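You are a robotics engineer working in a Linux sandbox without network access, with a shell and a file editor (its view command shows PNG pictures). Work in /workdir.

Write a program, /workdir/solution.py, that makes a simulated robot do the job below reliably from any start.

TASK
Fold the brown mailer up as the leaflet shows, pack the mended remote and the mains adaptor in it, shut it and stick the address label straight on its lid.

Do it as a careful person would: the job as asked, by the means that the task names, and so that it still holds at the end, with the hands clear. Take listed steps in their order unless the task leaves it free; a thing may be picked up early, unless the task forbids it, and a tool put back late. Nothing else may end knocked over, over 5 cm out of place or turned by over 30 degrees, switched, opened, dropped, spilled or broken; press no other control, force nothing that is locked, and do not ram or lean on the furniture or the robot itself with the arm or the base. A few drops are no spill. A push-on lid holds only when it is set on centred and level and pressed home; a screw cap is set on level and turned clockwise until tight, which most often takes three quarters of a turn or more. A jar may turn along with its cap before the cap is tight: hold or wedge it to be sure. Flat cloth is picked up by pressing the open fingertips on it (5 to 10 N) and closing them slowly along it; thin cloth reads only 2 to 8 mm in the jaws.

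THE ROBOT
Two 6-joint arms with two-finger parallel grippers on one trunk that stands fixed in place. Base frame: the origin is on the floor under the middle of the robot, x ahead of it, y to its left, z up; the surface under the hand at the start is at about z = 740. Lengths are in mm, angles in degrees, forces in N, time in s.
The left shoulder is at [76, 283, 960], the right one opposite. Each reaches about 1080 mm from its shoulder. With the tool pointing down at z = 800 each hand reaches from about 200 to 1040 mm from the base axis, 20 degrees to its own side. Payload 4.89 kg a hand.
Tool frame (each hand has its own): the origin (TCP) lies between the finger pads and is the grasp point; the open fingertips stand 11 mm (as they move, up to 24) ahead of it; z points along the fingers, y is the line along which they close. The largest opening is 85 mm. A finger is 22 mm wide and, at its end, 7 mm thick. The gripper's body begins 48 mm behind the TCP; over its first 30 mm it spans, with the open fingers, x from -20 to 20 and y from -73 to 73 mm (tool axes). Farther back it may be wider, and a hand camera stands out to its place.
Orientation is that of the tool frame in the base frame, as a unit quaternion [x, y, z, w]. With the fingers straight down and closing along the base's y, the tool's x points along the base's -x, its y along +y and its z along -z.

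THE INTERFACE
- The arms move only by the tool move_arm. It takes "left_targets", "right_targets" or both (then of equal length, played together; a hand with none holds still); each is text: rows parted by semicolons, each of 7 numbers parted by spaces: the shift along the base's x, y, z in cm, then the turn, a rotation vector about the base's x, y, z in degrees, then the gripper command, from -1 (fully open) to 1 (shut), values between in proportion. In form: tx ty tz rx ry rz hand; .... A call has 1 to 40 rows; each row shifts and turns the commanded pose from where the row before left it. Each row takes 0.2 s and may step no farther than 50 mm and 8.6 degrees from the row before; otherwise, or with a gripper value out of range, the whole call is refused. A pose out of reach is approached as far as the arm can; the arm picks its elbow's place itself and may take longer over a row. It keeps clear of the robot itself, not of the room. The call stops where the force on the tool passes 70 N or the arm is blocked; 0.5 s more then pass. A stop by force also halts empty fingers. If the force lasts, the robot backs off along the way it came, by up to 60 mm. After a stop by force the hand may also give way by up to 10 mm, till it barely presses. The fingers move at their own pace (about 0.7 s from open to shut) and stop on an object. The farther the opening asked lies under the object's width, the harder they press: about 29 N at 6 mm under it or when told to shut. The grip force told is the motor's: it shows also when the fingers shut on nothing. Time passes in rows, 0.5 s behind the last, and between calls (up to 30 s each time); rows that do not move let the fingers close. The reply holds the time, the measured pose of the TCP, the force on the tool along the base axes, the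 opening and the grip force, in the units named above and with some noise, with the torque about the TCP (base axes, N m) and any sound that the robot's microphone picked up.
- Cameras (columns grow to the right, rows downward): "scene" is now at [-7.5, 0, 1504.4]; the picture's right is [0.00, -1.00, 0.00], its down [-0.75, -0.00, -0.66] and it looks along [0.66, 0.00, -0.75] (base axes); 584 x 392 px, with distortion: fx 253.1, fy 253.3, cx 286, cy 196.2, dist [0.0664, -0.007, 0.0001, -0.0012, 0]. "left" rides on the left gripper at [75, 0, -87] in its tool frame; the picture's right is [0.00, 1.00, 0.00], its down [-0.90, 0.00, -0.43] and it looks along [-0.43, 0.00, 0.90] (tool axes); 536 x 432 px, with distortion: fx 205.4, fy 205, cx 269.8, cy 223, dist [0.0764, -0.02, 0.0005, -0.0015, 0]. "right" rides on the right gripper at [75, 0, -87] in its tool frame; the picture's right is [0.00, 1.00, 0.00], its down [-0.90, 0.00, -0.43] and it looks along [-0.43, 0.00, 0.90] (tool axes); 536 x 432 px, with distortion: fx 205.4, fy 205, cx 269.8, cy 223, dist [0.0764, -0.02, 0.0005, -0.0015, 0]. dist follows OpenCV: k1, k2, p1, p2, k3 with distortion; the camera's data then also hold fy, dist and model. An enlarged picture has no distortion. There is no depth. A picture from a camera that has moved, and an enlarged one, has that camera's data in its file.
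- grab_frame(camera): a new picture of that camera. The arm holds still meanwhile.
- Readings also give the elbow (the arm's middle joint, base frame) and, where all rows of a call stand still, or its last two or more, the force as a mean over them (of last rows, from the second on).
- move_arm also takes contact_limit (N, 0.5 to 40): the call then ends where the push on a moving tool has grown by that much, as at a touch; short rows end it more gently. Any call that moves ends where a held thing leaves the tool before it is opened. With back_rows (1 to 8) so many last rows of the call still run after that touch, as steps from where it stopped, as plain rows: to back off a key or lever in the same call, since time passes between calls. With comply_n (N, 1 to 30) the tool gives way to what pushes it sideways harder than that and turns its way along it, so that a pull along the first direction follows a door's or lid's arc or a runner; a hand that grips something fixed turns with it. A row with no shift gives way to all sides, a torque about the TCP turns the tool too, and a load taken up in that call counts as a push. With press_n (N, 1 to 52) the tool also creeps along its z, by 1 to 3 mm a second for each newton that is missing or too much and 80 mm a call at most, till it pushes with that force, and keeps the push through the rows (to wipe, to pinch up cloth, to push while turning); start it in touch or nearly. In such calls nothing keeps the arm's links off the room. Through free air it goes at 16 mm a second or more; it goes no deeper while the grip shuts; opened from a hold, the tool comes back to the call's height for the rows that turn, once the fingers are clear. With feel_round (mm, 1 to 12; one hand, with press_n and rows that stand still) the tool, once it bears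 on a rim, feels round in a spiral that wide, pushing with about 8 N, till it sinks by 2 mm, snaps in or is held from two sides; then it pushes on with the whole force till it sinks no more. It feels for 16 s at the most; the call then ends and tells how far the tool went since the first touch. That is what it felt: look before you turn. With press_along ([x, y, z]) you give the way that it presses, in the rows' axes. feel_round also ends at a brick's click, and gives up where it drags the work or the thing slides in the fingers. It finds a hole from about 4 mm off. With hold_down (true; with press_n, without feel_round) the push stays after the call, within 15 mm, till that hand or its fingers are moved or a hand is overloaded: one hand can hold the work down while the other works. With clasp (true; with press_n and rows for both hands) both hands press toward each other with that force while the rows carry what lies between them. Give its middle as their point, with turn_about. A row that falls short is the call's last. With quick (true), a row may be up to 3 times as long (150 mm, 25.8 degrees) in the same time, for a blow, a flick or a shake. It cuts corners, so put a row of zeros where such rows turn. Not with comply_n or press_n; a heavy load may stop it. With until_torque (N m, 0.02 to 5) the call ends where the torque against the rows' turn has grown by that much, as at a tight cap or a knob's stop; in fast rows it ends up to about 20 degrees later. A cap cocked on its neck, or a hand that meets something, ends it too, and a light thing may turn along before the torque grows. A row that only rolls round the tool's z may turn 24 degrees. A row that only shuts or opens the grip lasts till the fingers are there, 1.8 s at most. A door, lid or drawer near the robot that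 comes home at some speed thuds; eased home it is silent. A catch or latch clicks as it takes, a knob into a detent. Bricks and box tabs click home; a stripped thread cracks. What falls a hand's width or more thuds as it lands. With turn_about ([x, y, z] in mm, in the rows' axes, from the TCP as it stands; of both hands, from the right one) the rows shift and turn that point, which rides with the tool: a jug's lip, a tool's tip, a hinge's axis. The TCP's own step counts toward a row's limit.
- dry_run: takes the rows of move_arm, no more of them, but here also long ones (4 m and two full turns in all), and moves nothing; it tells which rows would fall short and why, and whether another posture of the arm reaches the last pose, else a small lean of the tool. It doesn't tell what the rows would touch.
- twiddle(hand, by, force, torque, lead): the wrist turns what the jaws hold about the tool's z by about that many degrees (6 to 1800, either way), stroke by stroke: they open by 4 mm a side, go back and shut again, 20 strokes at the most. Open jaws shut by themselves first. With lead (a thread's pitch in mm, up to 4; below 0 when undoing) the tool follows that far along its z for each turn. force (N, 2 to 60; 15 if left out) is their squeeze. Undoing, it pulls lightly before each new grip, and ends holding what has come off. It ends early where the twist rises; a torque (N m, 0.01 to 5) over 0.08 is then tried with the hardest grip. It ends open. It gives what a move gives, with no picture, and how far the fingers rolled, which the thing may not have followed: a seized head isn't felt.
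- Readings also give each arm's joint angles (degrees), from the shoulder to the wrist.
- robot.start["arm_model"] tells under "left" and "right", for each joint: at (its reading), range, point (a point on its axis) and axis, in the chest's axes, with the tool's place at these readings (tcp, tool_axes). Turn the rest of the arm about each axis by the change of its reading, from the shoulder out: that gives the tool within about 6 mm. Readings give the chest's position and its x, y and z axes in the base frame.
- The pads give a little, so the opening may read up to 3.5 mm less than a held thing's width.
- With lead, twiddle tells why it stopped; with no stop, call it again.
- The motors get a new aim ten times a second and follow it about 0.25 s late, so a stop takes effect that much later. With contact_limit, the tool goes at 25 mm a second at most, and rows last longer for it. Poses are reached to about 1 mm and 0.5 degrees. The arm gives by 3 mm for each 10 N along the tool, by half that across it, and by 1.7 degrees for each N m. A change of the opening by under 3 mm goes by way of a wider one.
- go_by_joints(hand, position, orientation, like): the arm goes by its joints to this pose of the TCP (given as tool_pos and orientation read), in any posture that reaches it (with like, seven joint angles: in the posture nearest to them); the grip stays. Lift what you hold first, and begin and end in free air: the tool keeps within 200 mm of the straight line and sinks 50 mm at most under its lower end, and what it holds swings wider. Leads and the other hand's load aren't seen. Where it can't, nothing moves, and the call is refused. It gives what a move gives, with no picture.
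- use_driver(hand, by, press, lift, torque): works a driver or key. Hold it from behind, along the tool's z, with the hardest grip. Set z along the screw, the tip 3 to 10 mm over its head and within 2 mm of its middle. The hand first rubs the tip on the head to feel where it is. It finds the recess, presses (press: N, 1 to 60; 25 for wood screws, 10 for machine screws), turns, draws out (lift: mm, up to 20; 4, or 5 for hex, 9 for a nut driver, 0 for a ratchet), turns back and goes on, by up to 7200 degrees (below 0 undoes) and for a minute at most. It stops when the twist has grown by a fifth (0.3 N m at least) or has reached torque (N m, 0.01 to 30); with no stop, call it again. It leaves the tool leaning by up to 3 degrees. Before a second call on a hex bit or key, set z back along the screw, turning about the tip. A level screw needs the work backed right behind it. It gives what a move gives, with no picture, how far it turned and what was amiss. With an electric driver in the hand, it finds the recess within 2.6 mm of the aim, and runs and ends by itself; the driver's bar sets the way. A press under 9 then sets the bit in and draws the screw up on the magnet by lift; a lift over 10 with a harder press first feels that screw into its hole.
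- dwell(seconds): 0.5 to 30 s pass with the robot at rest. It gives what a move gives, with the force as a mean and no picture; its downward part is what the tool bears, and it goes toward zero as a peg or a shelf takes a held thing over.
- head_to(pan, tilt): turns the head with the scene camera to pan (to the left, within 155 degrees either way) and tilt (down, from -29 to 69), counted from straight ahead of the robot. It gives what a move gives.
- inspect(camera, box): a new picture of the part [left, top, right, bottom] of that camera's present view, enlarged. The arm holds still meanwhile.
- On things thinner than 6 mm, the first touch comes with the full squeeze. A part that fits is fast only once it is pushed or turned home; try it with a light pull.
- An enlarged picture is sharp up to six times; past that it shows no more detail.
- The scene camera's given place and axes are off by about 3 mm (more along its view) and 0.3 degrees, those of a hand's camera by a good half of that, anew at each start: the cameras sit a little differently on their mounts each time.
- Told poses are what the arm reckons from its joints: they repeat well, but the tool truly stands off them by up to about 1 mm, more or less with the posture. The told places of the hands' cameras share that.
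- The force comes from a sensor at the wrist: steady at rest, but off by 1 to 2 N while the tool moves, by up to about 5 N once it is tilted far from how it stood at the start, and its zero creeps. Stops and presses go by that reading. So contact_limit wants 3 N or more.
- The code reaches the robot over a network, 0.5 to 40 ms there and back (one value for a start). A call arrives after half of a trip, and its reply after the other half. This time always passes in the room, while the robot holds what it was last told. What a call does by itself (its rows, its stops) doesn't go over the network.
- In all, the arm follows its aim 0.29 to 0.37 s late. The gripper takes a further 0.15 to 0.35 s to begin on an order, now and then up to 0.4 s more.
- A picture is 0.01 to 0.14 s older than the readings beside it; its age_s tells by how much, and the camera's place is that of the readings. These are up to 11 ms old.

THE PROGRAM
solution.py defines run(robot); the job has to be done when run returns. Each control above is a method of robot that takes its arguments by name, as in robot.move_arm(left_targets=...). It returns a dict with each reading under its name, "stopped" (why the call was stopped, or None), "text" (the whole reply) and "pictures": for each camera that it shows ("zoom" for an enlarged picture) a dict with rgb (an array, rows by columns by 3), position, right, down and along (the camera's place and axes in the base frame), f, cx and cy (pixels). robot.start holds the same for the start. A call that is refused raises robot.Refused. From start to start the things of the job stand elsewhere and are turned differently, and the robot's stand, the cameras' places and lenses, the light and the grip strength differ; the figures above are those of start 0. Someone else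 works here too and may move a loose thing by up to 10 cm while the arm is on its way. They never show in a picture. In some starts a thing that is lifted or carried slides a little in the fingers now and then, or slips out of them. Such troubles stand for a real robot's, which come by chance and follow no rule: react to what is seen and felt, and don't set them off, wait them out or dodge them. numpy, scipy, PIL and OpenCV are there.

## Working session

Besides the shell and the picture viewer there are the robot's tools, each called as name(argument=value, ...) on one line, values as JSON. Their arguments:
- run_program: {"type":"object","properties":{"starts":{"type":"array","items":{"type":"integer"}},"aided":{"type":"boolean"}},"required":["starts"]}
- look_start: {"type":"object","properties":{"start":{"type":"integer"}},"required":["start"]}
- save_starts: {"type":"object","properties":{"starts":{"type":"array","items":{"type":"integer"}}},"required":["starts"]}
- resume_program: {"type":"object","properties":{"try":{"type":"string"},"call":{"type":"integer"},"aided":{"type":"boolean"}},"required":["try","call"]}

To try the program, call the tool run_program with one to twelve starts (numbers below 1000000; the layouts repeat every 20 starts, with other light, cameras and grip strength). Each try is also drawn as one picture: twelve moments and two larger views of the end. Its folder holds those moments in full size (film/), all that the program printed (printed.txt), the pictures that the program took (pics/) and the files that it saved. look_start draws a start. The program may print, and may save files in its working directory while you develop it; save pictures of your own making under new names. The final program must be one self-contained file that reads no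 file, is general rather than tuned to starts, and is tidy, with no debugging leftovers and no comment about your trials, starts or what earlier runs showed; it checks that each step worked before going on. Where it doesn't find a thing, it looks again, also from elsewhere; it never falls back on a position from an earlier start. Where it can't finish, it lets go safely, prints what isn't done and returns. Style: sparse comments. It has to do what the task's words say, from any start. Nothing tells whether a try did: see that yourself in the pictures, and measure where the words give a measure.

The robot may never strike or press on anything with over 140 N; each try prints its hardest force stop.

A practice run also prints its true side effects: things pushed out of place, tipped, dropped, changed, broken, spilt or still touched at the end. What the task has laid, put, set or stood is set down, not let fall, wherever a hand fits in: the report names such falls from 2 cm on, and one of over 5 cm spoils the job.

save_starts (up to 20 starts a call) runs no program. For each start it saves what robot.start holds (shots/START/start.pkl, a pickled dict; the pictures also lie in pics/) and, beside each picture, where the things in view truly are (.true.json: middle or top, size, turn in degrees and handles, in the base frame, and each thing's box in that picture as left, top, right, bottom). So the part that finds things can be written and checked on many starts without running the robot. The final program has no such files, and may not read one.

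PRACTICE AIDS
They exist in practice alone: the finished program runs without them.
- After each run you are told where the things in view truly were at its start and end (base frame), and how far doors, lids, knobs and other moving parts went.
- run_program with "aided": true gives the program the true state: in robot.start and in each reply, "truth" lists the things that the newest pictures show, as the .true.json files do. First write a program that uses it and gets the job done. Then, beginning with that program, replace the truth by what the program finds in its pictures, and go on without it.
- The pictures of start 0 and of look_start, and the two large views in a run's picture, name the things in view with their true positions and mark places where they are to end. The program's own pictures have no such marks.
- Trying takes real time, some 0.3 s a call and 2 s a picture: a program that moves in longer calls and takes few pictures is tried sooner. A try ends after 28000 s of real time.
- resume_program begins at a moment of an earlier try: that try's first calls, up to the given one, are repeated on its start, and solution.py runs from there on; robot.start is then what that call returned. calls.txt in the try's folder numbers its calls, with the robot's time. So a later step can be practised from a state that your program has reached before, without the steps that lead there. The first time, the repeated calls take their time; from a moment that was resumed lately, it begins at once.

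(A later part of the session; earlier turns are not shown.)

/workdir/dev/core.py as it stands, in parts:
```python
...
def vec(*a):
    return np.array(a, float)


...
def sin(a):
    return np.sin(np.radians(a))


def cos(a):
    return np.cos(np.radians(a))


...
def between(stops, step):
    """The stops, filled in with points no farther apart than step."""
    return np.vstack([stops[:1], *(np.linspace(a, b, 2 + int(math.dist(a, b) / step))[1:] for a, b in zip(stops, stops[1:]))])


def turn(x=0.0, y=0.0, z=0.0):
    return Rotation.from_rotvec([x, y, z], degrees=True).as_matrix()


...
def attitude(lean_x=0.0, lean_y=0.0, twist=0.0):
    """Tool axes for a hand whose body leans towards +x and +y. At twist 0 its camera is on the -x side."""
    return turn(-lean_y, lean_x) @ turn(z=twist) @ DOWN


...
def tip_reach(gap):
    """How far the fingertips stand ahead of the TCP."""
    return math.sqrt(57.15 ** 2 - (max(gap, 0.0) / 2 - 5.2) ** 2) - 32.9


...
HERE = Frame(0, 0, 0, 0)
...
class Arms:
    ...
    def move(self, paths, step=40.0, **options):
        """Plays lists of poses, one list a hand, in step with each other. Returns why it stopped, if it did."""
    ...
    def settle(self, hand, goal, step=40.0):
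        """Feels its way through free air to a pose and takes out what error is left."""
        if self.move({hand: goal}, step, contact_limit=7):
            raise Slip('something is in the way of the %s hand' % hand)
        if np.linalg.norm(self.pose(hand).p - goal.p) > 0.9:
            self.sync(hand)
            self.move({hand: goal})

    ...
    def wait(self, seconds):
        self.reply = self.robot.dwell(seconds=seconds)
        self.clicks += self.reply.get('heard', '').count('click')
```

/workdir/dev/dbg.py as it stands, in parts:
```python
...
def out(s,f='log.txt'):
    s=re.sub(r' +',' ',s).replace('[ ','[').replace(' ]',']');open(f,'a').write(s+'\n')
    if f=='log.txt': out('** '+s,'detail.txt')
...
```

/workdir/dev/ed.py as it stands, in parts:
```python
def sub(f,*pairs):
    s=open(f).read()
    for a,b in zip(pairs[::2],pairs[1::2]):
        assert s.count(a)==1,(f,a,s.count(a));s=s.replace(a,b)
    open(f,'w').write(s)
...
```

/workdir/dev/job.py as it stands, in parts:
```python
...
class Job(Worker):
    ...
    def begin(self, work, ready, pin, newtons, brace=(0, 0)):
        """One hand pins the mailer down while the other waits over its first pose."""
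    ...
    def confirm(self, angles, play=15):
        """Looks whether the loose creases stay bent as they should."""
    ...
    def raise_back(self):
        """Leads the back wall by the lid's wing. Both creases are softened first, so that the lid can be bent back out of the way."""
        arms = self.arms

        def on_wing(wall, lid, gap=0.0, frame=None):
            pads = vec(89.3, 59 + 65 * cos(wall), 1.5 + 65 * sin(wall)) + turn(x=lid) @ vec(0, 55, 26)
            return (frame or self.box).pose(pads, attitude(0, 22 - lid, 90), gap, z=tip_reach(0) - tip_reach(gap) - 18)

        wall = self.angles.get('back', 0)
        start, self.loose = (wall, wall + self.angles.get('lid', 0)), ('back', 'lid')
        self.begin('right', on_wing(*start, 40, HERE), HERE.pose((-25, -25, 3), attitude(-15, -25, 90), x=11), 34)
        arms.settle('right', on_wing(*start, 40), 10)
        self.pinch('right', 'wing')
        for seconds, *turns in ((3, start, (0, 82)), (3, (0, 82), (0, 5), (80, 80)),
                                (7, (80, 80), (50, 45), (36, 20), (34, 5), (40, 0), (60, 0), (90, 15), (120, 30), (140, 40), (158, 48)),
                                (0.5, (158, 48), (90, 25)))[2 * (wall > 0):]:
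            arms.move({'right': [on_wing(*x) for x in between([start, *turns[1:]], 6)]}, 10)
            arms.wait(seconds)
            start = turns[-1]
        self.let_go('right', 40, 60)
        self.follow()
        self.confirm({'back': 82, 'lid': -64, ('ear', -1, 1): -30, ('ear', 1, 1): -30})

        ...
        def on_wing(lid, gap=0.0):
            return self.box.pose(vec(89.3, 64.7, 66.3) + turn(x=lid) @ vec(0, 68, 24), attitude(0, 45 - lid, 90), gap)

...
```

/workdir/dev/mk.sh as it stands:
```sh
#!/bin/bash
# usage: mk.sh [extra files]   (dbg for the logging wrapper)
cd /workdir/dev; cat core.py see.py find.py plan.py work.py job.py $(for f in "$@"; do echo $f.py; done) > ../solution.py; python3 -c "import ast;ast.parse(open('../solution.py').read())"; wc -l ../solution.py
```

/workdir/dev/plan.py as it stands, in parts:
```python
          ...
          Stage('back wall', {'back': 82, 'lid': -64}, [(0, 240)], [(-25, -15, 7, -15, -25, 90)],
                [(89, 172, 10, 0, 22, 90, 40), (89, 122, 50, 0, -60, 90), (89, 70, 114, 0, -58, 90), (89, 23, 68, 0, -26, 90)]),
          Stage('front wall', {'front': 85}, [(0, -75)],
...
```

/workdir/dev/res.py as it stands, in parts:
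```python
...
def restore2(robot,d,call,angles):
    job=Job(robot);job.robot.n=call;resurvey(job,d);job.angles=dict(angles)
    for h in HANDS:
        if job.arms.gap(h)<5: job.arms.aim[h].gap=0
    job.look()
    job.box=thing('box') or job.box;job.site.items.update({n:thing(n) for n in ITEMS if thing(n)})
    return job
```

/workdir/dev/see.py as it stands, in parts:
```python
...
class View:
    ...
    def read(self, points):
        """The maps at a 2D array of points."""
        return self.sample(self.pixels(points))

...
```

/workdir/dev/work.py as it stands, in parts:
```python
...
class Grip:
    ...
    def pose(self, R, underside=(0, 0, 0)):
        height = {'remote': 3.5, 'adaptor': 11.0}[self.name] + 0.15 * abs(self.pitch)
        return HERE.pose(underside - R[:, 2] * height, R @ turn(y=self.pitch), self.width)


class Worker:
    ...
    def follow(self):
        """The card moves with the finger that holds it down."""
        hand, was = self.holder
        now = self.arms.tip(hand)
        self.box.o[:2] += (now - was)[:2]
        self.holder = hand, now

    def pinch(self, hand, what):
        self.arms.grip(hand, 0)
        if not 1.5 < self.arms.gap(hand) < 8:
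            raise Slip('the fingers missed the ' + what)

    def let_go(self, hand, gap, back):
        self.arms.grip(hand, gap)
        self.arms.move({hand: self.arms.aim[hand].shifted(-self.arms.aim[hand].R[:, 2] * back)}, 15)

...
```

```bash
cd /workdir/dev; cat ed.py | head -20; python3 - <<'E'
from ed import *
s=open('job.py').read()
a=s.index("        def on_wing(wall, lid, gap=0.0, frame=None):")
b=s.index("        self.let_go('right', 40, 60)\n        self.follow()\n        self.confirm({'back': 82")
new='''        def on_wing(wall, lid, ahead=0.0, gap=0.0, frame=None):
            pads = vec(89.3, 59 + 65 * cos(wall), 1.5 + 65 * sin(wall)) + turn(x=lid) @ vec(0, 76, 24)
            return (frame or self.box).pose(pads, attitude(0, 22 - lid - ahead, 90), gap, z=tip_reach(0) - tip_reach(gap) - 18)

        wall = self.angles.get('back', 0)
        start, self.loose = (wall, wall + self.angles.get('lid', 0), 0), ('back', 'lid')
        self.begin('right', on_wing(*start, 40, HERE), HERE.pose((-25, -25, 3), attitude(-15, -25, 90), x=11), 34)
        arms.settle('right', on_wing(*start, 40), 10)
        self.pinch('right', 'wing')
        soften = [] if wall else [(3, (0, 98, -16)), (3, (0, 3, 0), (80, 80, 0))]
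        back = (50, 45), (36, 20), (34, 5), (40, 0), (60, 0), (90, 15), (120, 30), (140, 40), (163, 46)
        for seconds, *turns in soften + [(7, *[(*x, 0) for x in back]), (0.5, (90, 25, 0))]:
            arms.move({'right': [on_wing(*x) for x in between([start, *turns], 6)]}, 10)
            arms.wait(seconds)
            start = turns[-1]
'''
s=s[:a]+new+s[b:]
open('job.py','w').write(s)
p=open('plan.py').read()
o="[(89, 172, 10, 0, 22, 90, 40), (89, 122, 50, 0, -60, 90), (89, 70, 114, 0, -58, 90), (89, 23, 68, 0, -26, 90)]"
assert o in p
p=p.replace(o,"[(89, 193, 8, 0, 22, 90, 40), (89, 115, 66, 0, -60, 90), (89, 76, 135, 0, -58, 90), (89, 39, 76, 0, -24, 90)]")
open('plan.py','w').write(p)
E
cat > x.py <<'E'

def test(robot):
    job=restore2(robot,'079_start201',283,{('wing',-1):96,('wing',1):96,'flap':53})
    job.raise_back();out('end bW %.0f Lid %.0f'%(ANG['bW'],ANG['Lid']),job.angles)
E
./mk.sh dbg res x; cat res.py; sed -n 1,120p job.py
```

```text
def sub(f,*pairs):
    s=open(f).read()
    for a,b in zip(pairs[::2],pairs[1::2]):
        assert s.count(a)==1,(f,a,s.count(a));s=s.replace(a,b)
    open(f,'w').write(s)
def cut(f,a,b,new):
    s=open(f).read();i=s.index(a);j=s.index(b,i) if b else len(s);open(f,'w').write(s[:i]+new+s[j:])
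1881 ../solution.py

import json,glob
from PIL import Image
def pic(f):
    p=json.load(open(f[:-4]+'.json'));p['rgb']=np.array(Image.open(f).convert('RGB'));return p
def records(d):
    d='/workdir/runs/'+d;R=pickle.load(open(d+'/rec.pkl','rb'));F=sorted(glob.glob(d+'/pics/*.png'),key=lambda f:int(f.split('/')[-1].split('_')[0]))
    for r in R[::-1]:
        r['files']=[F.pop() for _ in r['pics']][::-1];assert all(h in f for (_,h),f in zip(r['pics'],r['files']))
    return R
def views_of(r,mounts=None):
    return [View(pic(f),r['shapes'],h,(mounts or r['mounts'])[h]) for f,(_,h) in zip(r['files'],r['pics'])]
def restore(robot,chain,holder=None):
    """chain: [(run folder, last call)], oldest first"""
    job=Job(robot);recs=[]
    for d,call in chain:
        recs+=[(d,r) for r in records(d) if r['pics'][-1][0]<=call]
    job.robot.n=call;r=recs[-1][1]
    job.site=site=Site(Frame(*r['table']),job.arms.balked);job.mounts=r['mounts'];job.angles=dict(r['angles'])
    TRUTH.update(recs[1][1]['truth']);site.label=thing('label');site.items={n:thing(n) for n in ITEMS}
    site.map([v for d,q in recs[:2] for v in views_of(q,job.mounts)])
    TRUTH.update(r['truth']);ANG.update(r['ang']);job.box=thing('box');job.robot.see(robot.start)
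    site.items={n:thing(n) for n in ITEMS if np.linalg.norm(thing(n).o-job.box.o)>70}
    for h in HANDS:
        if job.arms.gap(h)<5: job.arms.aim[h].gap=0
    if holder: job.holder=holder,job.arms.tip(holder)
    return job
def go_on(job,first):
    for step in job.steps()[first:]: job.attempt(*step)
def run(robot):
    try: test(robot)
    except Exception: out(traceback.format_exc()[-900:])
CAMAX=vec((0,1,0),(-0.9,0,-0.43),(-0.43,0,0.9));CAMAX/=np.linalg.norm(CAMAX,axis=1)[:,None]
def tool_of(p,gap=0):
    R=vec(p['right'],p['down'],p['along']).T@CAMAX;return Pose(vec(*p['position'])-R@vec(75,0,-87),R,gap)
def pics_of(d): return sorted(glob.glob('/workdir/runs/%s/pics/*.png'%d),key=lambda f:int(f.split('/')[-1].split('_')[0]))
def raw_views(files,mounts=None,gap=0):
    hs=[f[:-4].split('_')[-1] for f in files];P=[pic(f) for f in files]
    shapes=np.vstack([balls(h,tool_of(p,gap))[0] for h,p in zip(hs,P)])
    return [View(p,shapes,h,mounts[h] if mounts else np.zeros(6)) for h,p in zip(hs,P)]
def resurvey(job,d):
    F=[f for f in pics_of(d) if '/000_' not in f];views=raw_views(F[:2])+raw_views(F[2:4])
    table=find_table(views);job.site=site=Site(table,job.arms.balked)
    job.box=Fit(views,find_blank(views,table),mailer_faces({}),range(len(NAMES)),CARD,learn=True).frame;job.mounts={v.camera:v.mount for v in views}
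    site.label,site.items=find_label(views,table),{n:job.spot_item(views,n).frame for n in ITEMS};site.map(views)
def restore2(robot,d,call,angles):
    job=Job(robot);job.robot.n=call;resurvey(job,d);job.angles=dict(angles)
    for h in HANDS:
        if job.arms.gap(h)<5: job.arms.aim[h].gap=0
    job.look()
    job.box=thing('box') or job.box;job.site.items.update({n:thing(n) for n in ITEMS if thing(n)})
    return job


LID_HINGE, LABEL_PLACE = vec(-10, 62, 66.5), (20, 2)


class Job(Worker):
    def __init__(self, robot):
        super().__init__(robot)
        self.packed, self.corner, self.laid = {}, None, False

    def begin(self, work, ready, pin, newtons, brace=(0, 0)):
        """One hand pins the mailer down while the other waits over its first pose."""
        keep = HAND[-SIDE[work]]
        self.travel({work: self.box.carry(ready), keep: self.box.carry(pin)})
        self.fix()
        self.arms.settle(work, self.over(self.box.carry(ready), 90 + ready.p[2] / 2))
        self.hold(keep, self.box.carry(pin), newtons, brace)
        self.fix([work])

    def watch(self, hand, off, height):
        """A pose from which a hand sees the box from its own side."""
        return self.lookout(hand, Frame(*self.box.o, self.site.table.yaw).moved(SIDE[hand] * off, 0), height)

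    def confirm(self, angles, play=15):
        """Looks whether the loose creases stay bent as they should."""
        self.angles.update(angles)
        self.overview()
        if any(abs(self.angles.get(name, 0) - angles[name]) > play for name in self.loose):
            raise Slip('the card does not stay as it was folded')
        self.angles.update(angles)
        self.loose = ()

    def lift_edge(self, name, hand, R, hinge, outward, length, thrust):
        """Breaks a crease by pushing on the panel's edge and raising it by friction."""
        arms, box = self.arms, self.box
        hinge, outward = vec(*hinge, 1.5), vec(*outward, 0)
        inward = -box.R @ outward
        corner = dict(x=-11.0 * np.sign(R[:, 0] @ outward), y=-4.3 * np.sign(round(R[2, 1], 2)))

        def at(radius, angle, off=0.0):
            p = hinge + outward * (radius * cos(angle) + off * sin(angle)) + UP * (radius * sin(angle) - off * cos(angle))
            return box.pose(p, R, 0.0, **corner)

        arms.settle(hand, at(length + 8, 0, -6), 10)
        if arms.touch(hand, at(length + 8, 0, 7)):
            hinge[2] += arms.pose(hand).p[2] - at(length, 0, 1.5).p[2]
        radius, sink = length - thrust * GIVE * 0.6, 2.5
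        arms.move({hand: at(length + 7, 0, 0.5)})
        zero = arms.force(hand)
        for _ in range(6):
            arms.move({hand: at(radius, 0, sink)}, 3)
            force = (zero - arms.force(hand)) @ inward
            high = arms.pose(hand).p[2] - at(length, 0, 1.5).p[2]
            if high > 0.7:
                sink += high
                arms.move({hand: [at(radius + force / 3 + 1, 0, sink - high)] * 2})
            elif force > thrust - 2:
                break
            radius -= max(0.0, thrust - force) * GIVE * 1.1
        self.follow()
        shift = (arms.pose(hand).p - at(length, 0).p) @ box.R @ outward
        if abs(shift) > 9:
            raise Slip('the finger did not meet the edge')
        radius = length + (arms.aim[hand].p - arms.pose(hand).p) @ box.R @ outward
        box.o -= inward * shift
        self.angles[name] = 15
        arms.move({hand: [at(radius, a, sink) for a in range(3, 43, 3)]})
        if (zero - arms.force(hand)) @ inward < thrust / 4:
            raise Slip('the finger lost the edge')
        arms.move({hand: [at(length + 2, 42), at(length + 6, 20, 3), at(length + 6, 0, -3)]}, 10)
        self.follow()

    def beneath(self, R, hinge, outward, length, angle):
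        """The pose in which the side of the finger bears a raised panel's edge."""
        hinge, outward = vec(*hinge, 1.5), vec(*outward, 0)
        slope = R[:, 2] @ outward / R[2, 2]
        edge = hinge + (outward * cos(angle) + UP * sin(angle)) * length + outward * 1.5 * sin(angle)
        depth = min(edge[2] - 5 - 22 * abs(slope), np.interp(angle, (20, 70), (20, 12)))
        return self.box.pose(edge - (UP + outward * slope) * depth, R, 0.0, x=-11.0 * np.sign(R[:, 0] @ outward))

    def fold_over(self, hand, R, hinge, outward, length, to):
        """Pushes a raised panel over and keeps it there till the crease has set."""
        arms, box = self.arms, self.box
        root, out = vec(*hinge, 1.5), vec(*outward, 0)

        def under(angle):
            return self.beneath(R, hinge, outward, length, angle)

        def upon(angle):
            normal = out * sin(angle) - UP * cos(angle)
            stand = 1.5 + 11 * abs(normal @ R[:, 0]) + 4.3 * abs(normal @ R[:, 1])
            return box.pose(root + (out * cos(angle) + UP * sin(angle)) * (length - 19) + normal * stand, R)

        arms.move({hand: under(15).shifted(box.R @ out * 8)}, 15)
        sweep = [under(a) for a in range(15, 76, 6)] + [upon(a) for a in np.linspace(90, to, 8)]
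        arms.move({hand: sweep}, 10)
        arms.wait(6)
        arms.move({hand: sweep[:9:-1] + [under(0.6 * to - 15)]}, 15)
        self.follow()

    def crease_wing(self, side):
        hand, R = HAND[side], attitude(-2 * side, 0, CAMERA[side])
        wing = (89.3 * side, 192), (side, 0), 55.7
        pin = HERE.pose((-25 * side, 192, 3), attitude(-20 * side, 0, CAMERA[-side]), x=11)
        self.loose = ('wing', side),
        self.begin(hand, HERE.pose((164 * side, 192, 0), R), pin, 26, (4 * side, 0))
        if ('wing', side) not in self.angles:
            self.lift_edge(('wing', side), hand, R, *wing, 11)
        self.fold_over(hand, attitude(8 * side, 0, CAMERA[side]), *wing, 160)
        self.confirm({('wing', side): 96}, 17)

    def crease_flap(self):
        R, flap = attitude(-22, -2, 90), ((0, 238.5), (0, 1), 58)
        self.loose = 'flap',
        self.begin('left', HERE.pose((0, 315, 0), R), stance(0, 145, 3, 22, 0, 90), 34, (0, 8))
        if 'flap' not in self.angles:
            self.lift_edge('flap', 'left', R, *flap, 16)
        self.fold_over('left', R, *flap, 93)
        self.confirm({'flap': 53}, 20)
```

resume_program(try="079_start201", call=283, aided=true)

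```text
start 201: the program ran to its end; ended at 559 s after 38 calls; force stops 0; side effects: none; picture: runs/083_start201/film.png
truly, at the start (base frame, mm): brown mailer middle [626.0, 85.0, 741.0], turned -51.0 degrees; mended remote middle [556.0, 398.0, 748.0], turned -31.0 degrees; brown mailer inside top [629.0, 87.0, 743.0], turned -51.0 degrees; mains adaptor middle [365.0, 296.0, 751.0], turned -59.0 degrees; address label middle [869.0, -36.0, 815.0], turned -62.0 degrees; brown mailer right front ear middle [634.0, -68.0, 741.0], turned to -0.0 degrees (shut 90.0, open 0.0); brown mailer front wall middle [555.0, 27.0, 741.0], turned to 0.0 degrees (shut 90.0, open 0.0); brown mailer left lid wing middle [696.0, 288.0, 741.0], turned to 0.0 degrees (shut 90.0, open 0.0); brown mailer left back ear middle [618.0, 238.0, 741.0], turned to 0.0 degrees (shut 90.0, open 0.0); brown mailer left inner wall middle [497.0, 244.0, 741.0], turned to 0.0 degrees (shut 90.0, open 0.0); brown mailer right outer wall middle [710.0, -19.0, 741.0], turned to -0.0 degrees (shut 90.0, open 0.0); brown mailer left wall top middle [519.0, 217.0, 741.0], turned to 0.0 degrees (shut 90.0, open 0.0); brown mailer right wall top middle [732.0, -47.0, 741.0], turned to 0.0 degrees (shut 90.0, open 0.0); brown mailer right inner wall middle [755.0, -74.0, 741.0], turned to 0.0 degrees (shut 90.0, open 0.0); brown mailer left outer wall middle [542.0, 189.0, 741.0], turned to -0.0 degrees (shut 90.0, open 0.0); brown mailer left front ear middle [478.0, 124.0, 741.0], turned to -0.0 degrees (shut 90.0, open 0.0)
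truly, at the end (base frame, mm): brown mailer middle [523.0, 248.0, 741.0], turned -105.0 degrees; mended remote middle [581.0, 539.0, 748.0], turned -90.0 degrees; brown mailer inside top [527.0, 247.0, 743.0], turned -105.0 degrees; mains adaptor middle [306.0, 243.0, 751.0], turned -135.0 degrees; address label middle [869.0, -36.0, 815.0], turned -62.0 degrees; brown mailer tuck flap middle [696.0, 200.0, 885.0], turned to 52.6 degrees (shut 90.0, open 0.0); brown mailer right lid wing middle [607.0, 132.0, 853.0], turned to 89.8 degrees (shut 90.0, open 0.0); brown mailer lid middle [641.0, 215.0, 831.0], turned to -53.0 degrees (shut 90.0, open 0.0); brown mailer left lid wing middle [654.0, 302.0, 853.0], turned to 94.5 degrees (shut 90.0, open 0.0); brown mailer right back ear middle [560.0, 110.0, 771.0], turned to -17.9 degrees (shut 90.0, open 0.0); brown mailer back wall middle [585.0, 230.0, 774.0], turned to 79.4 degrees (shut 90.0, open 0.0); brown mailer left front ear middle [469.0, 391.0, 742.0], turned to 0.1 degrees (shut 90.0, open 0.0); brown mailer front wall middle [435.0, 272.0, 742.0], turned to 1.3 degrees (shut 90.0, open 0.0); brown mailer left back ear middle [625.0, 346.0, 771.0], turned to -17.9 degrees (shut 90.0, open 0.0); brown mailer left outer wall middle [558.0, 376.0, 742.0], turned to 0.0 degrees (shut 90.0, open 0.0); brown mailer left wall top middle [568.0, 411.0, 742.0], turned to -0.1 degrees (shut 90.0, open 0.0)
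truly, parts that move: brown mailer right front ear turns from 90 (shut) to 0 (open) degrees: -0 at the start, -0 to 0.1 on the way, 0.1 at the end; brown mailer front wall turns from 90 (shut) to 0 (open) degrees: 0 at the start, 0 to 1.7 on the way, 1.3 at the end; brown mailer left lid wing turns from 90 (shut) to 0 (open) degrees: 0 at the start, 0 to 94.6 on the way, 94.5 at the end; brown mailer left back ear turns from 90 (shut) to 0 (open) degrees: 0 at the start, -37.2 to 0.3 on the way, -17.9 at the end; brown mailer left inner wall turns from 90 (shut) to 0 (open) degrees: 0 at the start, 0 to 0 on the way, 0 at the end; brown mailer right outer wall turns from 90 (shut) to 0 (open) degrees: -0 at the start, -0 to 0.2 on the way, 0 at the end; brown mailer left wall top turns from 90 (shut) to 0 (open) degrees: 0 at the start, -0.1 to 0 on the way, -0.1 at the end; brown mailer right wall top turns from 90 (shut) to 0 (open) degrees: 0 at the start, 0 to 0.8 on the way, 0.8 at the end
```

```bash
cd /workdir/dev; tail -12 ../runs/083_start201/printed.txt | cut -c1-330; grep -n "'lid'\|'back'" job.py work.py find.py plan.py | cut -c1-190; sed -n 194,420p job.py
```

```text
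job.py:129:        wall = self.angles.get('back', 0)
job.py:130:        start, self.loose = (wall, wall + self.angles.get('lid', 0), 0), ('back', 'lid')
job.py:142:        self.confirm({'back': 82, 'lid': -64, ('ear', -1, 1): -30, ('ear', 1, 1): -30})
job.py:243:        self.confirm({(part, side): 90 for part in ('wall', 'top', 'inner')} | {'front': 85, 'back': 85, 'lid': -64})
job.py:275:        arms, now = self.arms, 87 + self.angles.get('lid', 0)
job.py:297:        self.angles['lid'] = -10
job.py:313:        self.loose = 'lid', 'flap'
job.py:315:        if self.angles.get('lid', 0) < 65:
job.py:332:        self.loose = 'lid',
job.py:333:        self.confirm({'back': 90, 'lid': 90, 'flap': 90}, 19)
job.py:415:        self.loose = 'lid',
work.py:50:        return self.angles.get('lid', 0) > 70
work.py:95:        table, middle = self.site.table, 100 if self.loose and 'back' not in (*self.angles, *self.loose) else 40
work.py:251:        handles += [(87 * s, 185, 22, 0, 0, 90) for s in (-1, 1) if 'back' not in self.angles and self.angles.get(('wing', s), 0) > 75]
work.py:270:        spots = vec((-133, 0), (133, 0), (-204, 0), (204, 0), (0, -91), *[(0, 181)] * ('back' not in self.angles))
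find.py:122:          'back': ('base', (0, 1, 59), vec((-97.5, 59), (97.5, 59), (97.5, 124), (-97.5, 124))),
find.py:123:          'lid': ('back', (0, 1, 124), rectangle(178.6, 114.5, v=181.25)[:, :2]),
find.py:124:          'flap': ('lid', (0, 1, 238.5), vec((-85, 238.5), (85, 238.5), (85, 275), (78.5, 290), (63, 296.5), (-63, 296.5), (-78.5, 290), (-85, 275)))}
find.py:126:    PANELS['wing', s] = 'lid', (s, 0, 89.3), vec((89.3, 126), (100, 128), (110, 133), (125, 146), (145, 174), (145, 211), (89.3, 231)) * (s, 1)
find.py:131:        PANELS['ear', s, e] = (('front', 'back')[e > 0], (s, 0, 97.4),
find.py:187:        trials = [range(-84, 92, 7) if name == 'lid' else range(0, 113, 7) for name in loose]
find.py:204:    if all(locked) and name in ('front', 'back'):
plan.py:39:          Stage('back wall', {'back': 82, 'lid': -64}, [(0, 240)], [(-25, -15, 7, -15, -25, 90)],
plan.py:44:          Stage('lid', {}, [], [(-107, -10, 67, -20, 0, 0)],
    def lock_side(self, side):
        """Gathers the wall between the fingers and draws it down till its tabs click. The palm then seats it."""
        arms, hand = self.arms, HAND[side]

        def astride(u, w, gap, out=0.0, ahead=42.0):
            return self.box.pose((u * side, ahead * 0.57, w), attitude(out * side, -ahead, 90), gap, y=-side * gap / 2)

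        def press(gap, newtons):
            arms.grip(hand, gap)
            for _ in range(9):
                if arms.clicks < 2:
                    lack = newtons - (arms.force(hand) - zero)[2]
                    arms.move({hand: [arms.aim[hand].shifted(-UP * min(5.0, lack * GIVE))] * 3}, 4)

        if self.angles['wall', side] < 75:
            arms.clicks = 0
        arms.move({hand: astride(200, 58, 52, 45, 0)})
        zero = arms.force(hand)
        gather = ((140, 58, 52, 45, 0), (113, 52, 52, 42, 0), (103.5, 56, 50, 20, 0), (103, 56, 46, 0, 0), (103, 46, 42, 0, 0),
                  (103, 27, 34), (103, 27, 27))
        arms.move({hand: [astride(*p) for p in gather]}, 8)
        # The hand rises while it shuts, or the tabs would jam on the floor.
        for p in (103, 29, 21), (103, 31, 17), (103, 33, 13.5), (103, 34, 10), (97.5, 35, 0):
            arms.move({hand: [astride(*p)] * 2}, 4)
        if not 7.5 < arms.gap(hand) < 13:
            raise Slip('the fingers missed the wall')
        # An eased grip slides down the wall, so that the palm comes to bear on its top.
        for gap, newtons in (0, 38), (6.5, 40), (0, 42), (6.5, 46):
            if arms.clicks < 2:
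                press(gap, newtons)
        arms.grip(hand, 14)
        arms.touch(hand, arms.aim[hand].shifted(-UP * 14), 14)
        arms.grip(hand, 20)
        arms.move({hand: [astride(107, 45, 22), astride(107, 85, 22, 0, 30)]}, 12)
        self.follow()
        if arms.clicks < 2:
            raise Slip('the tabs did not click')

    def fold_side(self, side):
        pin = HERE.pose((-40 * side, 0, 3), attitude(-22 * side, 0, CAMERA[-side]), x=11)
        self.loose = ('wall', side), ('inner', side)
        self.begin(HAND[side], stance(170 * side, -60, 100, 0, 0, CAMERA[side]), pin, 26)
        for end in (-1, 1):
            if self.angles['ear', side, end] < 45:
                self.fold_ear(side, end)
        if ('wall', side) not in self.angles:
            self.raise_side(side)
        self.lock_side(side)
        self.loose = ('wall', side),
        self.confirm({(part, side): 90 for part in ('wall', 'top', 'inner')} | {'front': 85, 'back': 85, 'lid': -64})

    def pack(self, name):
        """Sets an item down in the box, rolled so that the hand clears the nearer wall."""
        v, lean, floor = (28, 17, 3) if name == 'remote' else (np.clip(self.packed['remote'] - 47, -27, -19), -10, 8)

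        def inside(grip):
            return self.box.carry(grip.pose(attitude(0, -lean, CAMERA[SIDE[grip.hand]]), (0, v, floor + grip.width / 2 * sin(abs(lean)))))

        def merit(grip):
            return min(self.grasps(grip, [self.site.items[name]])[0][0], self.site.room(grip.hand, inside(grip))[1], 15)

        grip = max(self.grips(name), key=merit)
        if not self.load:
            self.pick(grip)
        other = HAND[-SIDE[grip.hand]]
        self.travel({grip.hand: inside(grip).opened(0), other: self.watch(other, 260, 300)})
        self.check_load()
        self.fix()
        self.set_down(inside(grip), 9)
        self.site.items[name] = self.box.moved(0, v, 90)
        fit = fit_item(self.overview(), Frame(*self.box.at((0, v, 3)), self.box.yaw + 90), ITEMS[name])
        place = fit.frame if fit.share() > 0.35 else self.seek(name)
        corners = self.box.local(place.at(rectangle(*ITEMS[name][:2])))
        if np.abs(corners[:, 0]).max() > 88 or np.abs(corners[:, 1] - 4).max() > 57:
            self.site.items[name] = place
            raise Slip('the %s does not lie well in the box' % name)
        self.packed[name] = corners[:, 1].mean()
        del self.site.items[name]

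    def raise_lid(self):
        """Leaves the lid about upright: by its wing if it lies back, by its flap if it has sprung open again."""
        arms, now = self.arms, 87 + self.angles.get('lid', 0)

        def behind_flap(lid):
            return self.box.pose(LID_HINGE + turn(x=lid) @ vec(0, 155.5, 41) - UP * 22, attitude(0, 0, 90), x=-11)

        def on_wing(lid, gap=0.0):
            return self.box.pose(vec(89.3, 64.7, 66.3) + turn(x=lid) @ vec(0, 68, 24), attitude(0, 45 - lid, 90), gap)

        if now < 62:
            self.travel({'right': on_wing(now, 40)})
            arms.settle('right', on_wing(now, 40), 10)
            self.pinch('right', 'wing')
            arms.move({'right': [on_wing(a) for a in np.linspace(now, 102, 16)] + [on_wing(102)] * 3 + [on_wing(90)]}, 10)
            self.let_go('right', 30, 60)
        elif now > 102:
            path = [behind_flap(a) for a in np.linspace(now, 45, 18)]
            start = path[0].shifted(self.box.R @ vec(0, -30, 0))
            self.travel({'right': start})
            arms.settle('right', start, 10)
            arms.move({'right': path}, 12)
            arms.wait(6)
            arms.move({'right': path[:-9:-1]}, 12)
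        self.angles['lid'] = -10
        self.travel({'right': self.box.carry(stance(70, -10, 255, 0, 0, 90))})
        self.follow()
        self.fix(['right'])

    def shut_lid(self):
        """The front finger leads the tuck flap in behind the front wall, then the rear one presses the lid home."""
        arms = self.arms

        def on_flap(lid, flap, radius, lean):
            p = LID_HINGE + turn(x=lid) @ (vec(0, 114.5, 0) + turn(x=flap) @ vec(0, radius, -1.5))
            return self.box.pose(p, attitude(0, lean, 180), 60, y=30)

        def on_lid(lid, radius, lean):
            return self.box.pose(LID_HINGE + turn(x=lid) @ vec(0, radius, -1.5), attitude(0, lean, 180), 85, y=-42.5)

        self.loose = 'lid', 'flap'
        self.begin('right', stance(89, 116, self.safe() + 20, 0, 20, 90, 40), stance(-107, -10, 68, -20, 0, 0), 34)
        if self.angles.get('lid', 0) < 65:
            self.raise_lid()
            stops = ((55, 55, 35, 10), (83, 58, 36, 8), (119, 72, 38, -3), (141, 98, 40, -15), (145, 117, 40, -14), (153, 115, 35, -7),
                     (161, 112, 28, -4))
            path = [on_flap(*x) for x in between(stops, 5)]
            self.travel({'right': path[0]})
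            arms.settle('right', path[0], 10)
            if arms.move({'right': path}, 10, contact_limit=12):
                raise Slip('the tuck flap did not go in')
        arms.move({'right': [on_lid(*x) for x in between(((163, 54, 0), (165, 56, 12), (176, 76, 15)), 3)]}, 10)
        arms.touch('right', on_lid(190, 76, 15), 10)
        # Drawing the lid forward stands the back wall upright.
        arms.move({'right': [arms.aim['right'].shifted(self.box.R @ vec(0, v, -2.5)) for v in (0, -9)]}, 3)
        arms.wait(7)
        if (arms.pose('right').p - on_lid(180, 76, 15).p)[2] > 8:
            raise Slip('the lid does not go home')
        arms.move({'right': arms.aim['right'].shifted(UP * 40)}, 10)
        self.loose = 'lid',
        self.confirm({'back': 90, 'lid': 90, 'flap': 90}, 19)

    def on_label(self, label, height, corner, twist, radius, angle, tilt=None, gap=0.0, finger=0):
        """A pose on the label's loose front strip, which hinges 15 mm before its middle."""
        R = attitude(0, (angle if tilt is None else tilt) - 90, twist)
        p = corner, -15.3 - radius * cos(angle), height + radius * sin(angle)
        return label.pose(p, R, gap, y=finger * np.sign(R[2, 1]) * gap / 2)

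    def peel_label(self):
        """Lifts a corner of the label and draws it off. Returns which corner is held, and how."""
        arms, site = self.arms, self.site
        self.travel(self.alone('right', self.lookout('right', site.label.moved(0, -20), 190)), 190)
        fit = Fit(self.look(['right']), site.label, [LABEL], [0], BRIGHT, (7, 4, 3))
        if not fit.share() > 0.7:
            found = find_label(self.glance(site.label.o, 300), site.table) or site.label
            site.label = Frame(*found.o, site.label.yaw + wrap(found.yaw - site.label.yaw, 90))
            raise Slip('the label is not where it was')
        label = site.label = fit.frame

        def room(corner, twist, top):
            poses = [self.on_label(label, 75.2, corner, twist, *p) for p in ((60, 35), (20, 35), (20, top), (110, top))]
            poses += [self.on_label(self.box.moved(*LABEL_PLACE), LID_TOP + up, corner, twist, 20, 35) for up in (0, 110)]
            return min(site.room('right', stack(poses), False)[1].min(), 20) + top / 10 + corner / 8

        corner, twist, top = max(itertools.product((-36, 36), (0, 180), (90, 82, 75)), key=lambda way: room(*way))
        at = lambda *args: self.on_label(label, 75.2, corner, twist, *args)
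        self.travel({'right': at(45, -12, 35, 22, -1)}, 130)
        for pose in (at(45, -12, 35, 22, -1), at(24, -16, 35, 22, -1), at(20, 35, 35, 22)):
            arms.settle('right', pose, 5)
        arms.grip('right', 0)
        arms.move({'right': [at(20, a) for a in np.linspace(35, top, 12)]}, 4)
        start, zero = arms.aim['right'], arms.force('right')
        for up, roll in ((2, 0), (4, 3), (7, 4), (12, 4), (100, 0)):
            Q = turn(*label.R @ vec(0, -roll * np.sign(corner), 0))
            arms.move({'right': Pose(start.p + UP * up, Q @ start.R, 0)}, 3)
            if up == 12 and (zero - arms.force('right'))[2] > 8:
                arms.move({'right': start}, 3)
                raise Slip('the label would not come off')
        return corner, twist

    def label_on_lid(self):
        views = self.overview()
        fit = Fit(views, self.box.moved(*LABEL_PLACE), [rectangle(92, 92, LID_TOP)], [0], -WARM)
        if not fit.share() > 0.5:
            raise Slip('the label is not on the lid')
        return fit.frame

    def stick_label(self):
        """Lays the label down from its far edge. The other hand then pins it, or it would follow the glued finger."""
        if self.laid:
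            return
        arms = self.arms
        corner, twist = self.corner = self.corner or self.peel_label()

        def arc(angle):
            return self.box.moved(*LABEL_PLACE).pose((corner, 46 - 78.5 * cos(angle), LID_TOP + 78.5 * sin(angle)), attitude(0, -55, twist))

        def flat(*args):
            return self.on_label(self.box.moved(*LABEL_PLACE), LID_TOP, corner, twist, 20, 35, *args)

        def pin(u):
            return self.box.moved(*LABEL_PLACE).pose((u, 32, LID_TOP - 1), attitude(-20, 9, 0), x=11)

        self.travel({'right': arc(52), 'left': pin(-78)}, 190)
        self.fix(['left'])
        arms.move({'right': arc(52)}, 15)
        self.corner, self.laid = None, True
        try:
            arms.move({'right': [arc(a) for a in (44, 35, 25, 15)] + [flat()]}, 3)
            self.hold('left', pin(-30), 12)
        finally:
            arms.move({'right': [flat(35, 10, -1)] * 4})
            self.let_go('right', 10, 35)

    def press_label(self):
        arms, R, label = self.arms, attitude(0, 0, 90), self.label_on_lid()
        self.travel(self.alone('right', label.pose((0, 0, LID_TOP), R)), 120)
        for v, u in itertools.product((31, 0, -31), (-31, 0, 31)):
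            above = label.pose((u, v, LID_TOP + (8 if v >= 0 else 25)), R)
            arms.move({'right': [self.over(arms.aim['right'], above.p[2] - 24 - TABLE_Z), above]}, 15)
            arms.touch('right', label.pose((u, v, LID_TOP - 8), R), 7)
            arms.wait(0.5)
        self.loose = 'lid',
        label = self.label_on_lid()
        if not self.is_shut():
            raise Trouble('the lid has come open')
        if abs(wrap(label.yaw - self.box.yaw)) > 6:
            raise Trouble('the label lies askew')
```

```bash
cd /workdir/dev; python3 - <<'E'
from ed import *
sub('job.py',"(140, 40), (163, 46)","(140, 40), (160, 46)",
"self.confirm({'back': 82, 'lid': -64, ('ear', -1, 1): -30, ('ear', 1, 1): -30})","self.confirm({'back': 81, 'lid': -58, ('ear', -1, 1): -24, ('ear', 1, 1): -24}, 17)",
"{'front': 85, 'back': 85, 'lid': -64}","{'front': 85, 'back': 85, 'lid': -61}")
sub('plan.py',"{'back': 82, 'lid': -64}","{'back': 81, 'lid': -58}")
E
./mk.sh; python3 unused.py; (timeout 200 python3 fake.py 1 3 > f1.log 2>&1 &  timeout 200 python3 fake.py 13 9 > f2.log 2>&1; wait); tail -n 12 f1.log f2.log | cut -c1-220; sed -n 1,135p work.py
```

```text
1720 ../solution.py
undefined set()
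longest [144, 144, 144, 144, 145, 146, 146, 147, 147, 149, 150, 150]
[]
==> f1.log <==
1 t1348 cpu56 p0:r550 p0:a293 s0 s0 s0 t6 t7 {'raise_back/settle:R': 0, 'raise_back/hold/settle:R': 0, 'raise_back/hold:R': 0, 'raise_back/hold/bear:R': 0, 'raise_back/hold/pin:R': 0, 'raise_back/settle/pin:R': 0}
3 t1345 cpu65 p0:r330 p0:a621 s0 s0 t3 t5 t7 {}

==> f2.log <==
13 t1308 cpu86 p0:r421 p0:a334 s0 t3 t5 t7 {}
9 t1326 cpu64 p0:r309 p0:a364 s0 t3 t5 t7 {}


GIVE = 0.25


class Grip:
    """A hand's hold on an item, across its width, with the tool pitched along its length."""

    def __init__(self, hand, name, pitch):
        self.hand, self.name, self.pitch, self.width = hand, name, pitch, ITEMS[name][0]

    def pose(self, R, underside=(0, 0, 0)):
        height = {'remote': 3.5, 'adaptor': 11.0}[self.name] + 0.15 * abs(self.pitch)
        return HERE.pose(underside - R[:, 2] * height, R @ turn(y=self.pitch), self.width)


class Worker:
    """Finds the things, gets the hands about, and shifts things on the table."""

    def __init__(self, robot):
        self.robot, self.arms = robot, Arms(robot)
        self.mounts = {hand: np.zeros(6) for hand in HANDS}
        self.site = self.box = self.holder = self.load = self.on_edge = None
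        self.angles, self.loose, self.weight = {}, (), 22

    def look(self, hands=HANDS):
        self.arms.wait(0.5)
        return [View(self.robot.grab_frame(camera=h)['pictures'][h], self.arms.shapes(), h, self.mounts[h]) for h in hands]

    def lookout(self, hand, place, height, twist=90.0):
        toward = unit(place.local(SHOULDER[hand])[:2])
        poses = [place.pose((0, 0, 0), attitude(*toward * lean, twist), z=height) for lean in range(0, 43, 6)]
        return poses[np.argmax(np.minimum(self.site.room(hand, stack(poses))[1], 20))]

    def look_over(self, point, apart, height, twists=(90.0, 90.0)):
        """Pictures from both hands, one on each side of a point on the table."""
        middle = Frame(*point[:2], TABLE_Z, self.site.table.yaw)
        pairs = [{h: self.lookout(h, middle.moved(SIDE[h] * (apart / 2 + wide), 0), height, twist) for h, twist in zip(HANDS, twists)}
                 for wide in (0, 30, 60, 90, 120)]
        self.travel(max(pairs, key=lambda pair: min(self.site.room_both(pair), 15)))
        return self.look()

    def glance(self, point, height):
        """A picture of a point on the table from the nearer hand."""
        hand = min(HANDS, key=lambda h: math.dist(SHOULDER[h][:2], point[:2]))
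        self.travel(self.alone(hand, self.lookout(hand, Frame(*point[:2], TABLE_Z, self.site.table.yaw), height)))
        return self.look([hand])

    def is_shut(self):
        return self.angles.get('lid', 0) > 70

    def is_open_box(self):
        return 'front' in self.angles and not self.is_shut()

    def fit_mailer(self, views, guess, **options):
        if self.is_shut():
            return Fit(views, guess, [rectangle(178.6, 114.5, LID_TOP, 2)], [0], CARD, **options)
        sure = [k for k, name in enumerate(NAMES) if is_sure(name, self.angles)]
        return Fit(views, guess, mailer_faces(self.angles), sure, CARD, **options)

    def spot_item(self, views, name, on_edge=False):
        width, length, height = size = ITEMS[name][::-1 if on_edge else 1]
        fit = fit_item(views, find_block(views, self.site.table, (width, length, 0.6 * height), -WARM)[1], size)
        return fit if fit.share() > 0.66 and not self.site.is_taken(fit.frame.o, name) else None

    def survey(self):
        first = [View(picture, self.arms.shapes()) for picture in self.robot.start['pictures'].values()]
        table = find_table(first)
        for pan in (-30, 20, -55):
            if table is None:
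                self.robot.head_to(pan=pan, tilt=45)
                first.append(View(self.robot.grab_frame(camera='scene')['pictures']['scene'], self.arms.shapes()))
                table = find_table(first)
        if table is None:
            raise Trouble('the table was not found')
        self.site = Site(table, self.arms.balked)
        for along, deep in ((410, 215), (340, 150), (470, 290), (380, 250)):
            with contextlib.suppress(Slip):
                self.rise(HANDS, 320)
                views = self.look_over(table.at((along, deep, 0)), 420, 380) + self.look_over(table.at((along - 20, deep, 0)), 260, 380, (0, 180))
                table = find_table(first + views) or table
                self.site = site = Site(table, self.arms.balked)
                mailer = self.fit_mailer(views, find_blank(views, table), learn=True)
                if not mailer.share() > 0.75:
                    continue
                self.box, self.mounts = mailer.frame, {view.camera: view.mount for view in views}
                label, fits = find_label(views, table), {name: self.spot_item(views, name) for name in ITEMS}
                if label and all(fits.values()):
                    site.label, site.items = label, {name: fit.frame for name, fit in fits.items()}
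                    return site.map(views)
        raise Trouble('the mailer, the remote, the adaptor and the label were not all found')

    def overview(self):
        """Finds the mailer afresh from above, reads how far the loose creases are bent, and returns the pictures."""
        table, middle = self.site.table, 100 if self.loose and 'back' not in (*self.angles, *self.loose) else 40
        for shift in ((0, 0, 0), (60, -70, 0), (-60, 70, 0)):
            views = self.look_over(self.box.at((0, middle, 0)) + table.R @ shift, 260, 300)
            shape, guess = Silhouette(views, table), self.box
            for _ in range(3):
                angles, last = shape.bends(guess, self.angles, self.loose), guess
                guess = shape.place(last, angles)
                if guess.offset(last) < 10:
                    break
            self.angles = angles
            fit = max((self.fit_mailer(views, place) for place in (self.box, guess)), key=lambda fit: fit.found.sum())
            if fit.share() > 0.7:
                self.box = fit.frame
                return views
        raise Trouble('the mailer was not found again')

    def fix(self, hands=HANDS):
        """Corrects the mailer's place from where the hands are, if they see enough of it."""
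        fit = self.fit_mailer(self.look(hands), self.box, reaches=(7, 4, 3))
        if np.isnan(fit.share()):
            return
        if fit.share() < 0.5 or fit.frame.offset(self.box, 100) > 14:
            raise Slip('the mailer is not where it was')
        self.box = fit.frame

    def seek(self, name):
        """Finds an item afresh, first where it was last. After a fall it may stand on its edge."""
        last, table = self.site.items[name], self.site.table
        for point in (last.o, *table.at(((200, 150, 0), (200, 380, 0), (400, 300, 0), (600, 150, 0), (650, 300, 0)))):
            views = self.glance(point, 300)
            flat, standing = self.spot_item(views, name), self.spot_item(views, name, True)
            if flat or standing:
                fit = max(filter(None, (flat, standing)), key=Fit.share)
                self.site.items[name], self.on_edge = fit.frame, name if fit is standing else None
                return fit.frame
        raise Trouble('the %s was not found again' % name)

    def safe(self):
        return max(90.0, 25 + max(face[:, 2].max() for face in mailer_faces(self.angles)))

    def over(self, pose, height):
```

```bash
cd /workdir/dev; cat fake.py; grep -n "^def balls" -A42 core.py
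```

```text
from data import *
import re,time,traceback
src=''.join(open('/workdir/dev/%s.py'%n).read() for n in('core','see','find','plan','work','job'))
src=re.sub(r"raise (Slip|Balk)\(.*","pass",src).replace('GIVE = 0.25','GIVE = 0.0').replace("self.load = None\n            self.seek","return\n            self.seek")
exec(src)
np.set_printoptions(precision=0,suppress=True,linewidth=200)
T=pickle.load(open('/workdir/dev/tables.pkl','rb'))
def fr(t): return Frame(*t['centre'][:2],740,t['yaw'])
class Fake:
    Refused=KeyboardInterrupt
    def __init__(s,n):
        st=start(n);s.P={h:Pose(st[h+'_tool_pos'],Rotation.from_quat(st[h+'_orientation']).as_matrix(),85) for h in HANDS};s.rec=[];s.stage='';s.start=s.rep();s.t=0
    def rep(s):
        r={'stopped':None,'text':''}
        for h,p in s.P.items():
            r.update({h+'_tool_pos':p.p.copy(),h+'_orientation':Rotation.from_matrix(p.R).as_quat(),h+'_finger_gap':p.gap,h+'_wrist_force':[0,0,0],h+'_ft_torque':[0,0,0]})
        return r
    def move_arm(s,**k):
        rows={h:[list(map(float,r.split())) for r in k[h+'_targets'].split(';')] for h in HANDS if h+'_targets' in k}
        assert len({len(r) for r in rows.values()})==1
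        f=sys._getframe();names=[]
        while f: names.append(f.f_code.co_name);f=f.f_back
        tag='/'.join([n for n in names[::-1] if n not in('<module>','attempt','go','move','_play','move_arm','confirm','look_over','begin')][-3:])
        for i in range(len(next(iter(rows.values())))):
            for h in rows:
                r=rows[h][i];p=s.P[h];assert np.linalg.norm(r[:3])<=5 and np.linalg.norm(r[3:6])<=8.6,(r,tag)
                s.P[h]=Pose(p.p+np.array(r[:3])*10,turn(*r[3:6])@p.R,(1-r[6])*42.5)
            s.t+=max(.2,np.linalg.norm(r[:3])*.4*('contact_limit' in k));s.rec.append((tag,dict(s.P)))
        s.t+=.5
        return s.rep()
    def dry_run(s,**k):
        assert all(0<len(v.split(';'))<=40 for v in k.values());return {'text':'ok'}
    def dwell(s,seconds): s.t+=seconds;return s.rep()
class OK:
    def __init__(s,views,frame,*a,**k): s.frame=frame
    def share(s): return 1.
Fit=OK;OK.found=np.ones(3)
class Silhouette:
    def __init__(s,*a): pass
    def place(s,f,a): return f
    def bends(s,f,a,l): return a
def go(n):
    t0=time.time();f=Fake(n);job=Job(f);job.look=lambda hands=0:[]
    tr=truth(n);site=job.site=Site(Frame(*T[n]),job.arms.balked);table=site.table
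    job.rise(HANDS,320);job.look_over(table.at((410,215,0)),420,380);job.look_over(table.at((390,215,0)),260,380,(0,180))
    site.label=fr(tr['address label']);site.items={'remote':fr(tr['mended remote']),'adaptor':fr(tr['mains adaptor'])};job.box=fr(tr['brown mailer'])
    p=f'/workdir/runs/048_start{n}/survey.pkl'
    if glob.glob(p):
        D=pickle.load(open(p,'rb'));site.map([View(D[c],D['shapes'],c) for c in HANDS])
    else:
        m=site.chart.fill([site.table.at(rectangle(420,200)+(765,460,0))]);site.tall=site.clutter=site.chart.distance(m)
    ev=[]
    for name in ('tow','slide','park'):
        def w(*a,g=getattr(job,name),name=name):
            r=g(*a);r is False or ev.append(name[0]+str(k)+(':%s%d'%(a[0][0],min(math.dist(site.items[a[0]].o[:2],SHOULDER[h][:2]) for h in HANDS)) if name=='park' else ''))
            return r
        setattr(job,name,w)
    try:
        for k,step in enumerate(job.steps()): job.attempt(*step)
    except Trouble as e: print(n,'TROUBLE',step[1],e,f.rec[-1][0])
    S={h:stack([P[h] for _,P in f.rec]) for h in HANDS};bad={}
    for h in HANDS: S[h].gap=30
    (a,l),(b,r)=(site.room(h,S[h],False) for h in HANDS);sp=np.minimum(spacing(a[:,15:],b),spacing(a,b[:,15:]))-10;hh=spacing(a[:,:15],b[:,:15])+10
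    for k,(tag,_) in enumerate(f.rec):
        for key,v in (('L',l[k]),('R',r[k]),('S',sp[k]),('H',hh[k])):
            if v<3: bad[tag+':'+key]=min(bad.get(tag+':'+key,99),int(v))
    print(n,'t%d cpu%d'%(f.t,time.time()-t0),' '.join(ev),bad,flush=True)
    return job,f
if __name__=='__main__':
    for n in map(int,sys.argv[1:]): go(n)
151:def balls(hand, pose):
152-    """The hand and its arm as rows of x, y, z, radius, and the room left to itself and its joints' limits. Takes stacks of poses too."""
153-    side, base, wrist = SIDE[hand], SHOULDER[hand], pose.p - 242 * pose.R[..., 2]
154-    pan, span = heading(hand, pose)
155-    ahead = np.cos(pan) * (1, 0, 0) + np.sin(pan) * (0, 1, 0)
156-    across = side * np.cross(UP, ahead)
157-    link = side * np.cross(pose.R[..., 2], across)
158-    bend = np.sqrt(dot(link, link)) + 1e-9
159-    link = link / bend
160-    knuckle = wrist - 100 * link
161-    x, z = dot(knuckle - base, ahead), dot(knuckle - base, UP)
162-    reach = np.hypot(x, z)
163-    near = np.clip(reach, 40, 816)
164-    rise = np.arctan2(z, x) + np.arccos((425 ** 2 + near ** 2 - 392 ** 2) / (850 * near))
165-    elbow = base + 425 * (ahead * np.cos(rise) + UP * np.sin(rise))
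166-    pitch = 90 + np.degrees(np.arccos((near ** 2 - 425 ** 2 - 392 ** 2) / (850 * 392)) - rise + np.arctan2(dot(link, UP), dot(link, ahead)))
167-    roll = np.degrees(np.arccos(np.clip(-dot(pose.R[..., 0], link), -1, 1)))
168-    room = np.min([span - 180, reach - 155, 812 - reach, 4 * (271 - pitch), 4 * (172 - roll), 300 * (bend - 0.25)], 0)[..., 0]
169-
170-    local = np.vstack([[(0, k * (pose.gap / 2 + y), z, r) for k in (-1, 1) for y, z, r in ((3, 9, 14), (12, -20, 20))], HAND_BALLS])
171-    parts = [(wrist - k * link, 46) for k in (50, 100, 125)] + [(knuckle - k * across, 50) for k in (60, 127)]
172-    parts += [(p, 46) for p in np.linspace(knuckle - 127 * across, elbow + 7 * across, 7)]
173-    parts += [(p, 76) for p in np.linspace(elbow + 160 * across, base + 138 * across, 7)]
174-    centres = np.concatenate([pose.p[..., None, :] + local[:, :3] @ np.swapaxes(pose.R, -1, -2), np.stack([p for p, _ in parts], -2)], -2)
175-    shape = np.concatenate([centres, 0 * centres[..., :1] + vec(*local[:, 3], *[r for _, r in parts])[:, None]], -1)
176-    return shape, np.minimum(room, spacing(shape[..., :18, :], shape[..., -4:, :]) - 7)
177-
178-
179-def spacing(a, b):
180-    a, b = a[..., :, None, :], b[..., None, :, :]
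181-    return (np.linalg.norm(a[..., :3] - b[..., :3], axis=-1) - a[..., 3] - b[..., 3]).min((-1, -2))
182-
183-
184-def targets(poses):
185-    return {hand + '_targets': ';'.join(map(Pose.row, path, path[1:])) for hand, path in poses.items()}
186-
187-
188-class Arms:
189-    def __init__(self, robot):
190-        self.robot = robot
191-        self.reply, self.clicks, self.pinned = robot.start, 0, None
192-        self.aim, self.balked = {h: self.pose(h) for h in HANDS}, {h: [] for h in HANDS}
193-
```

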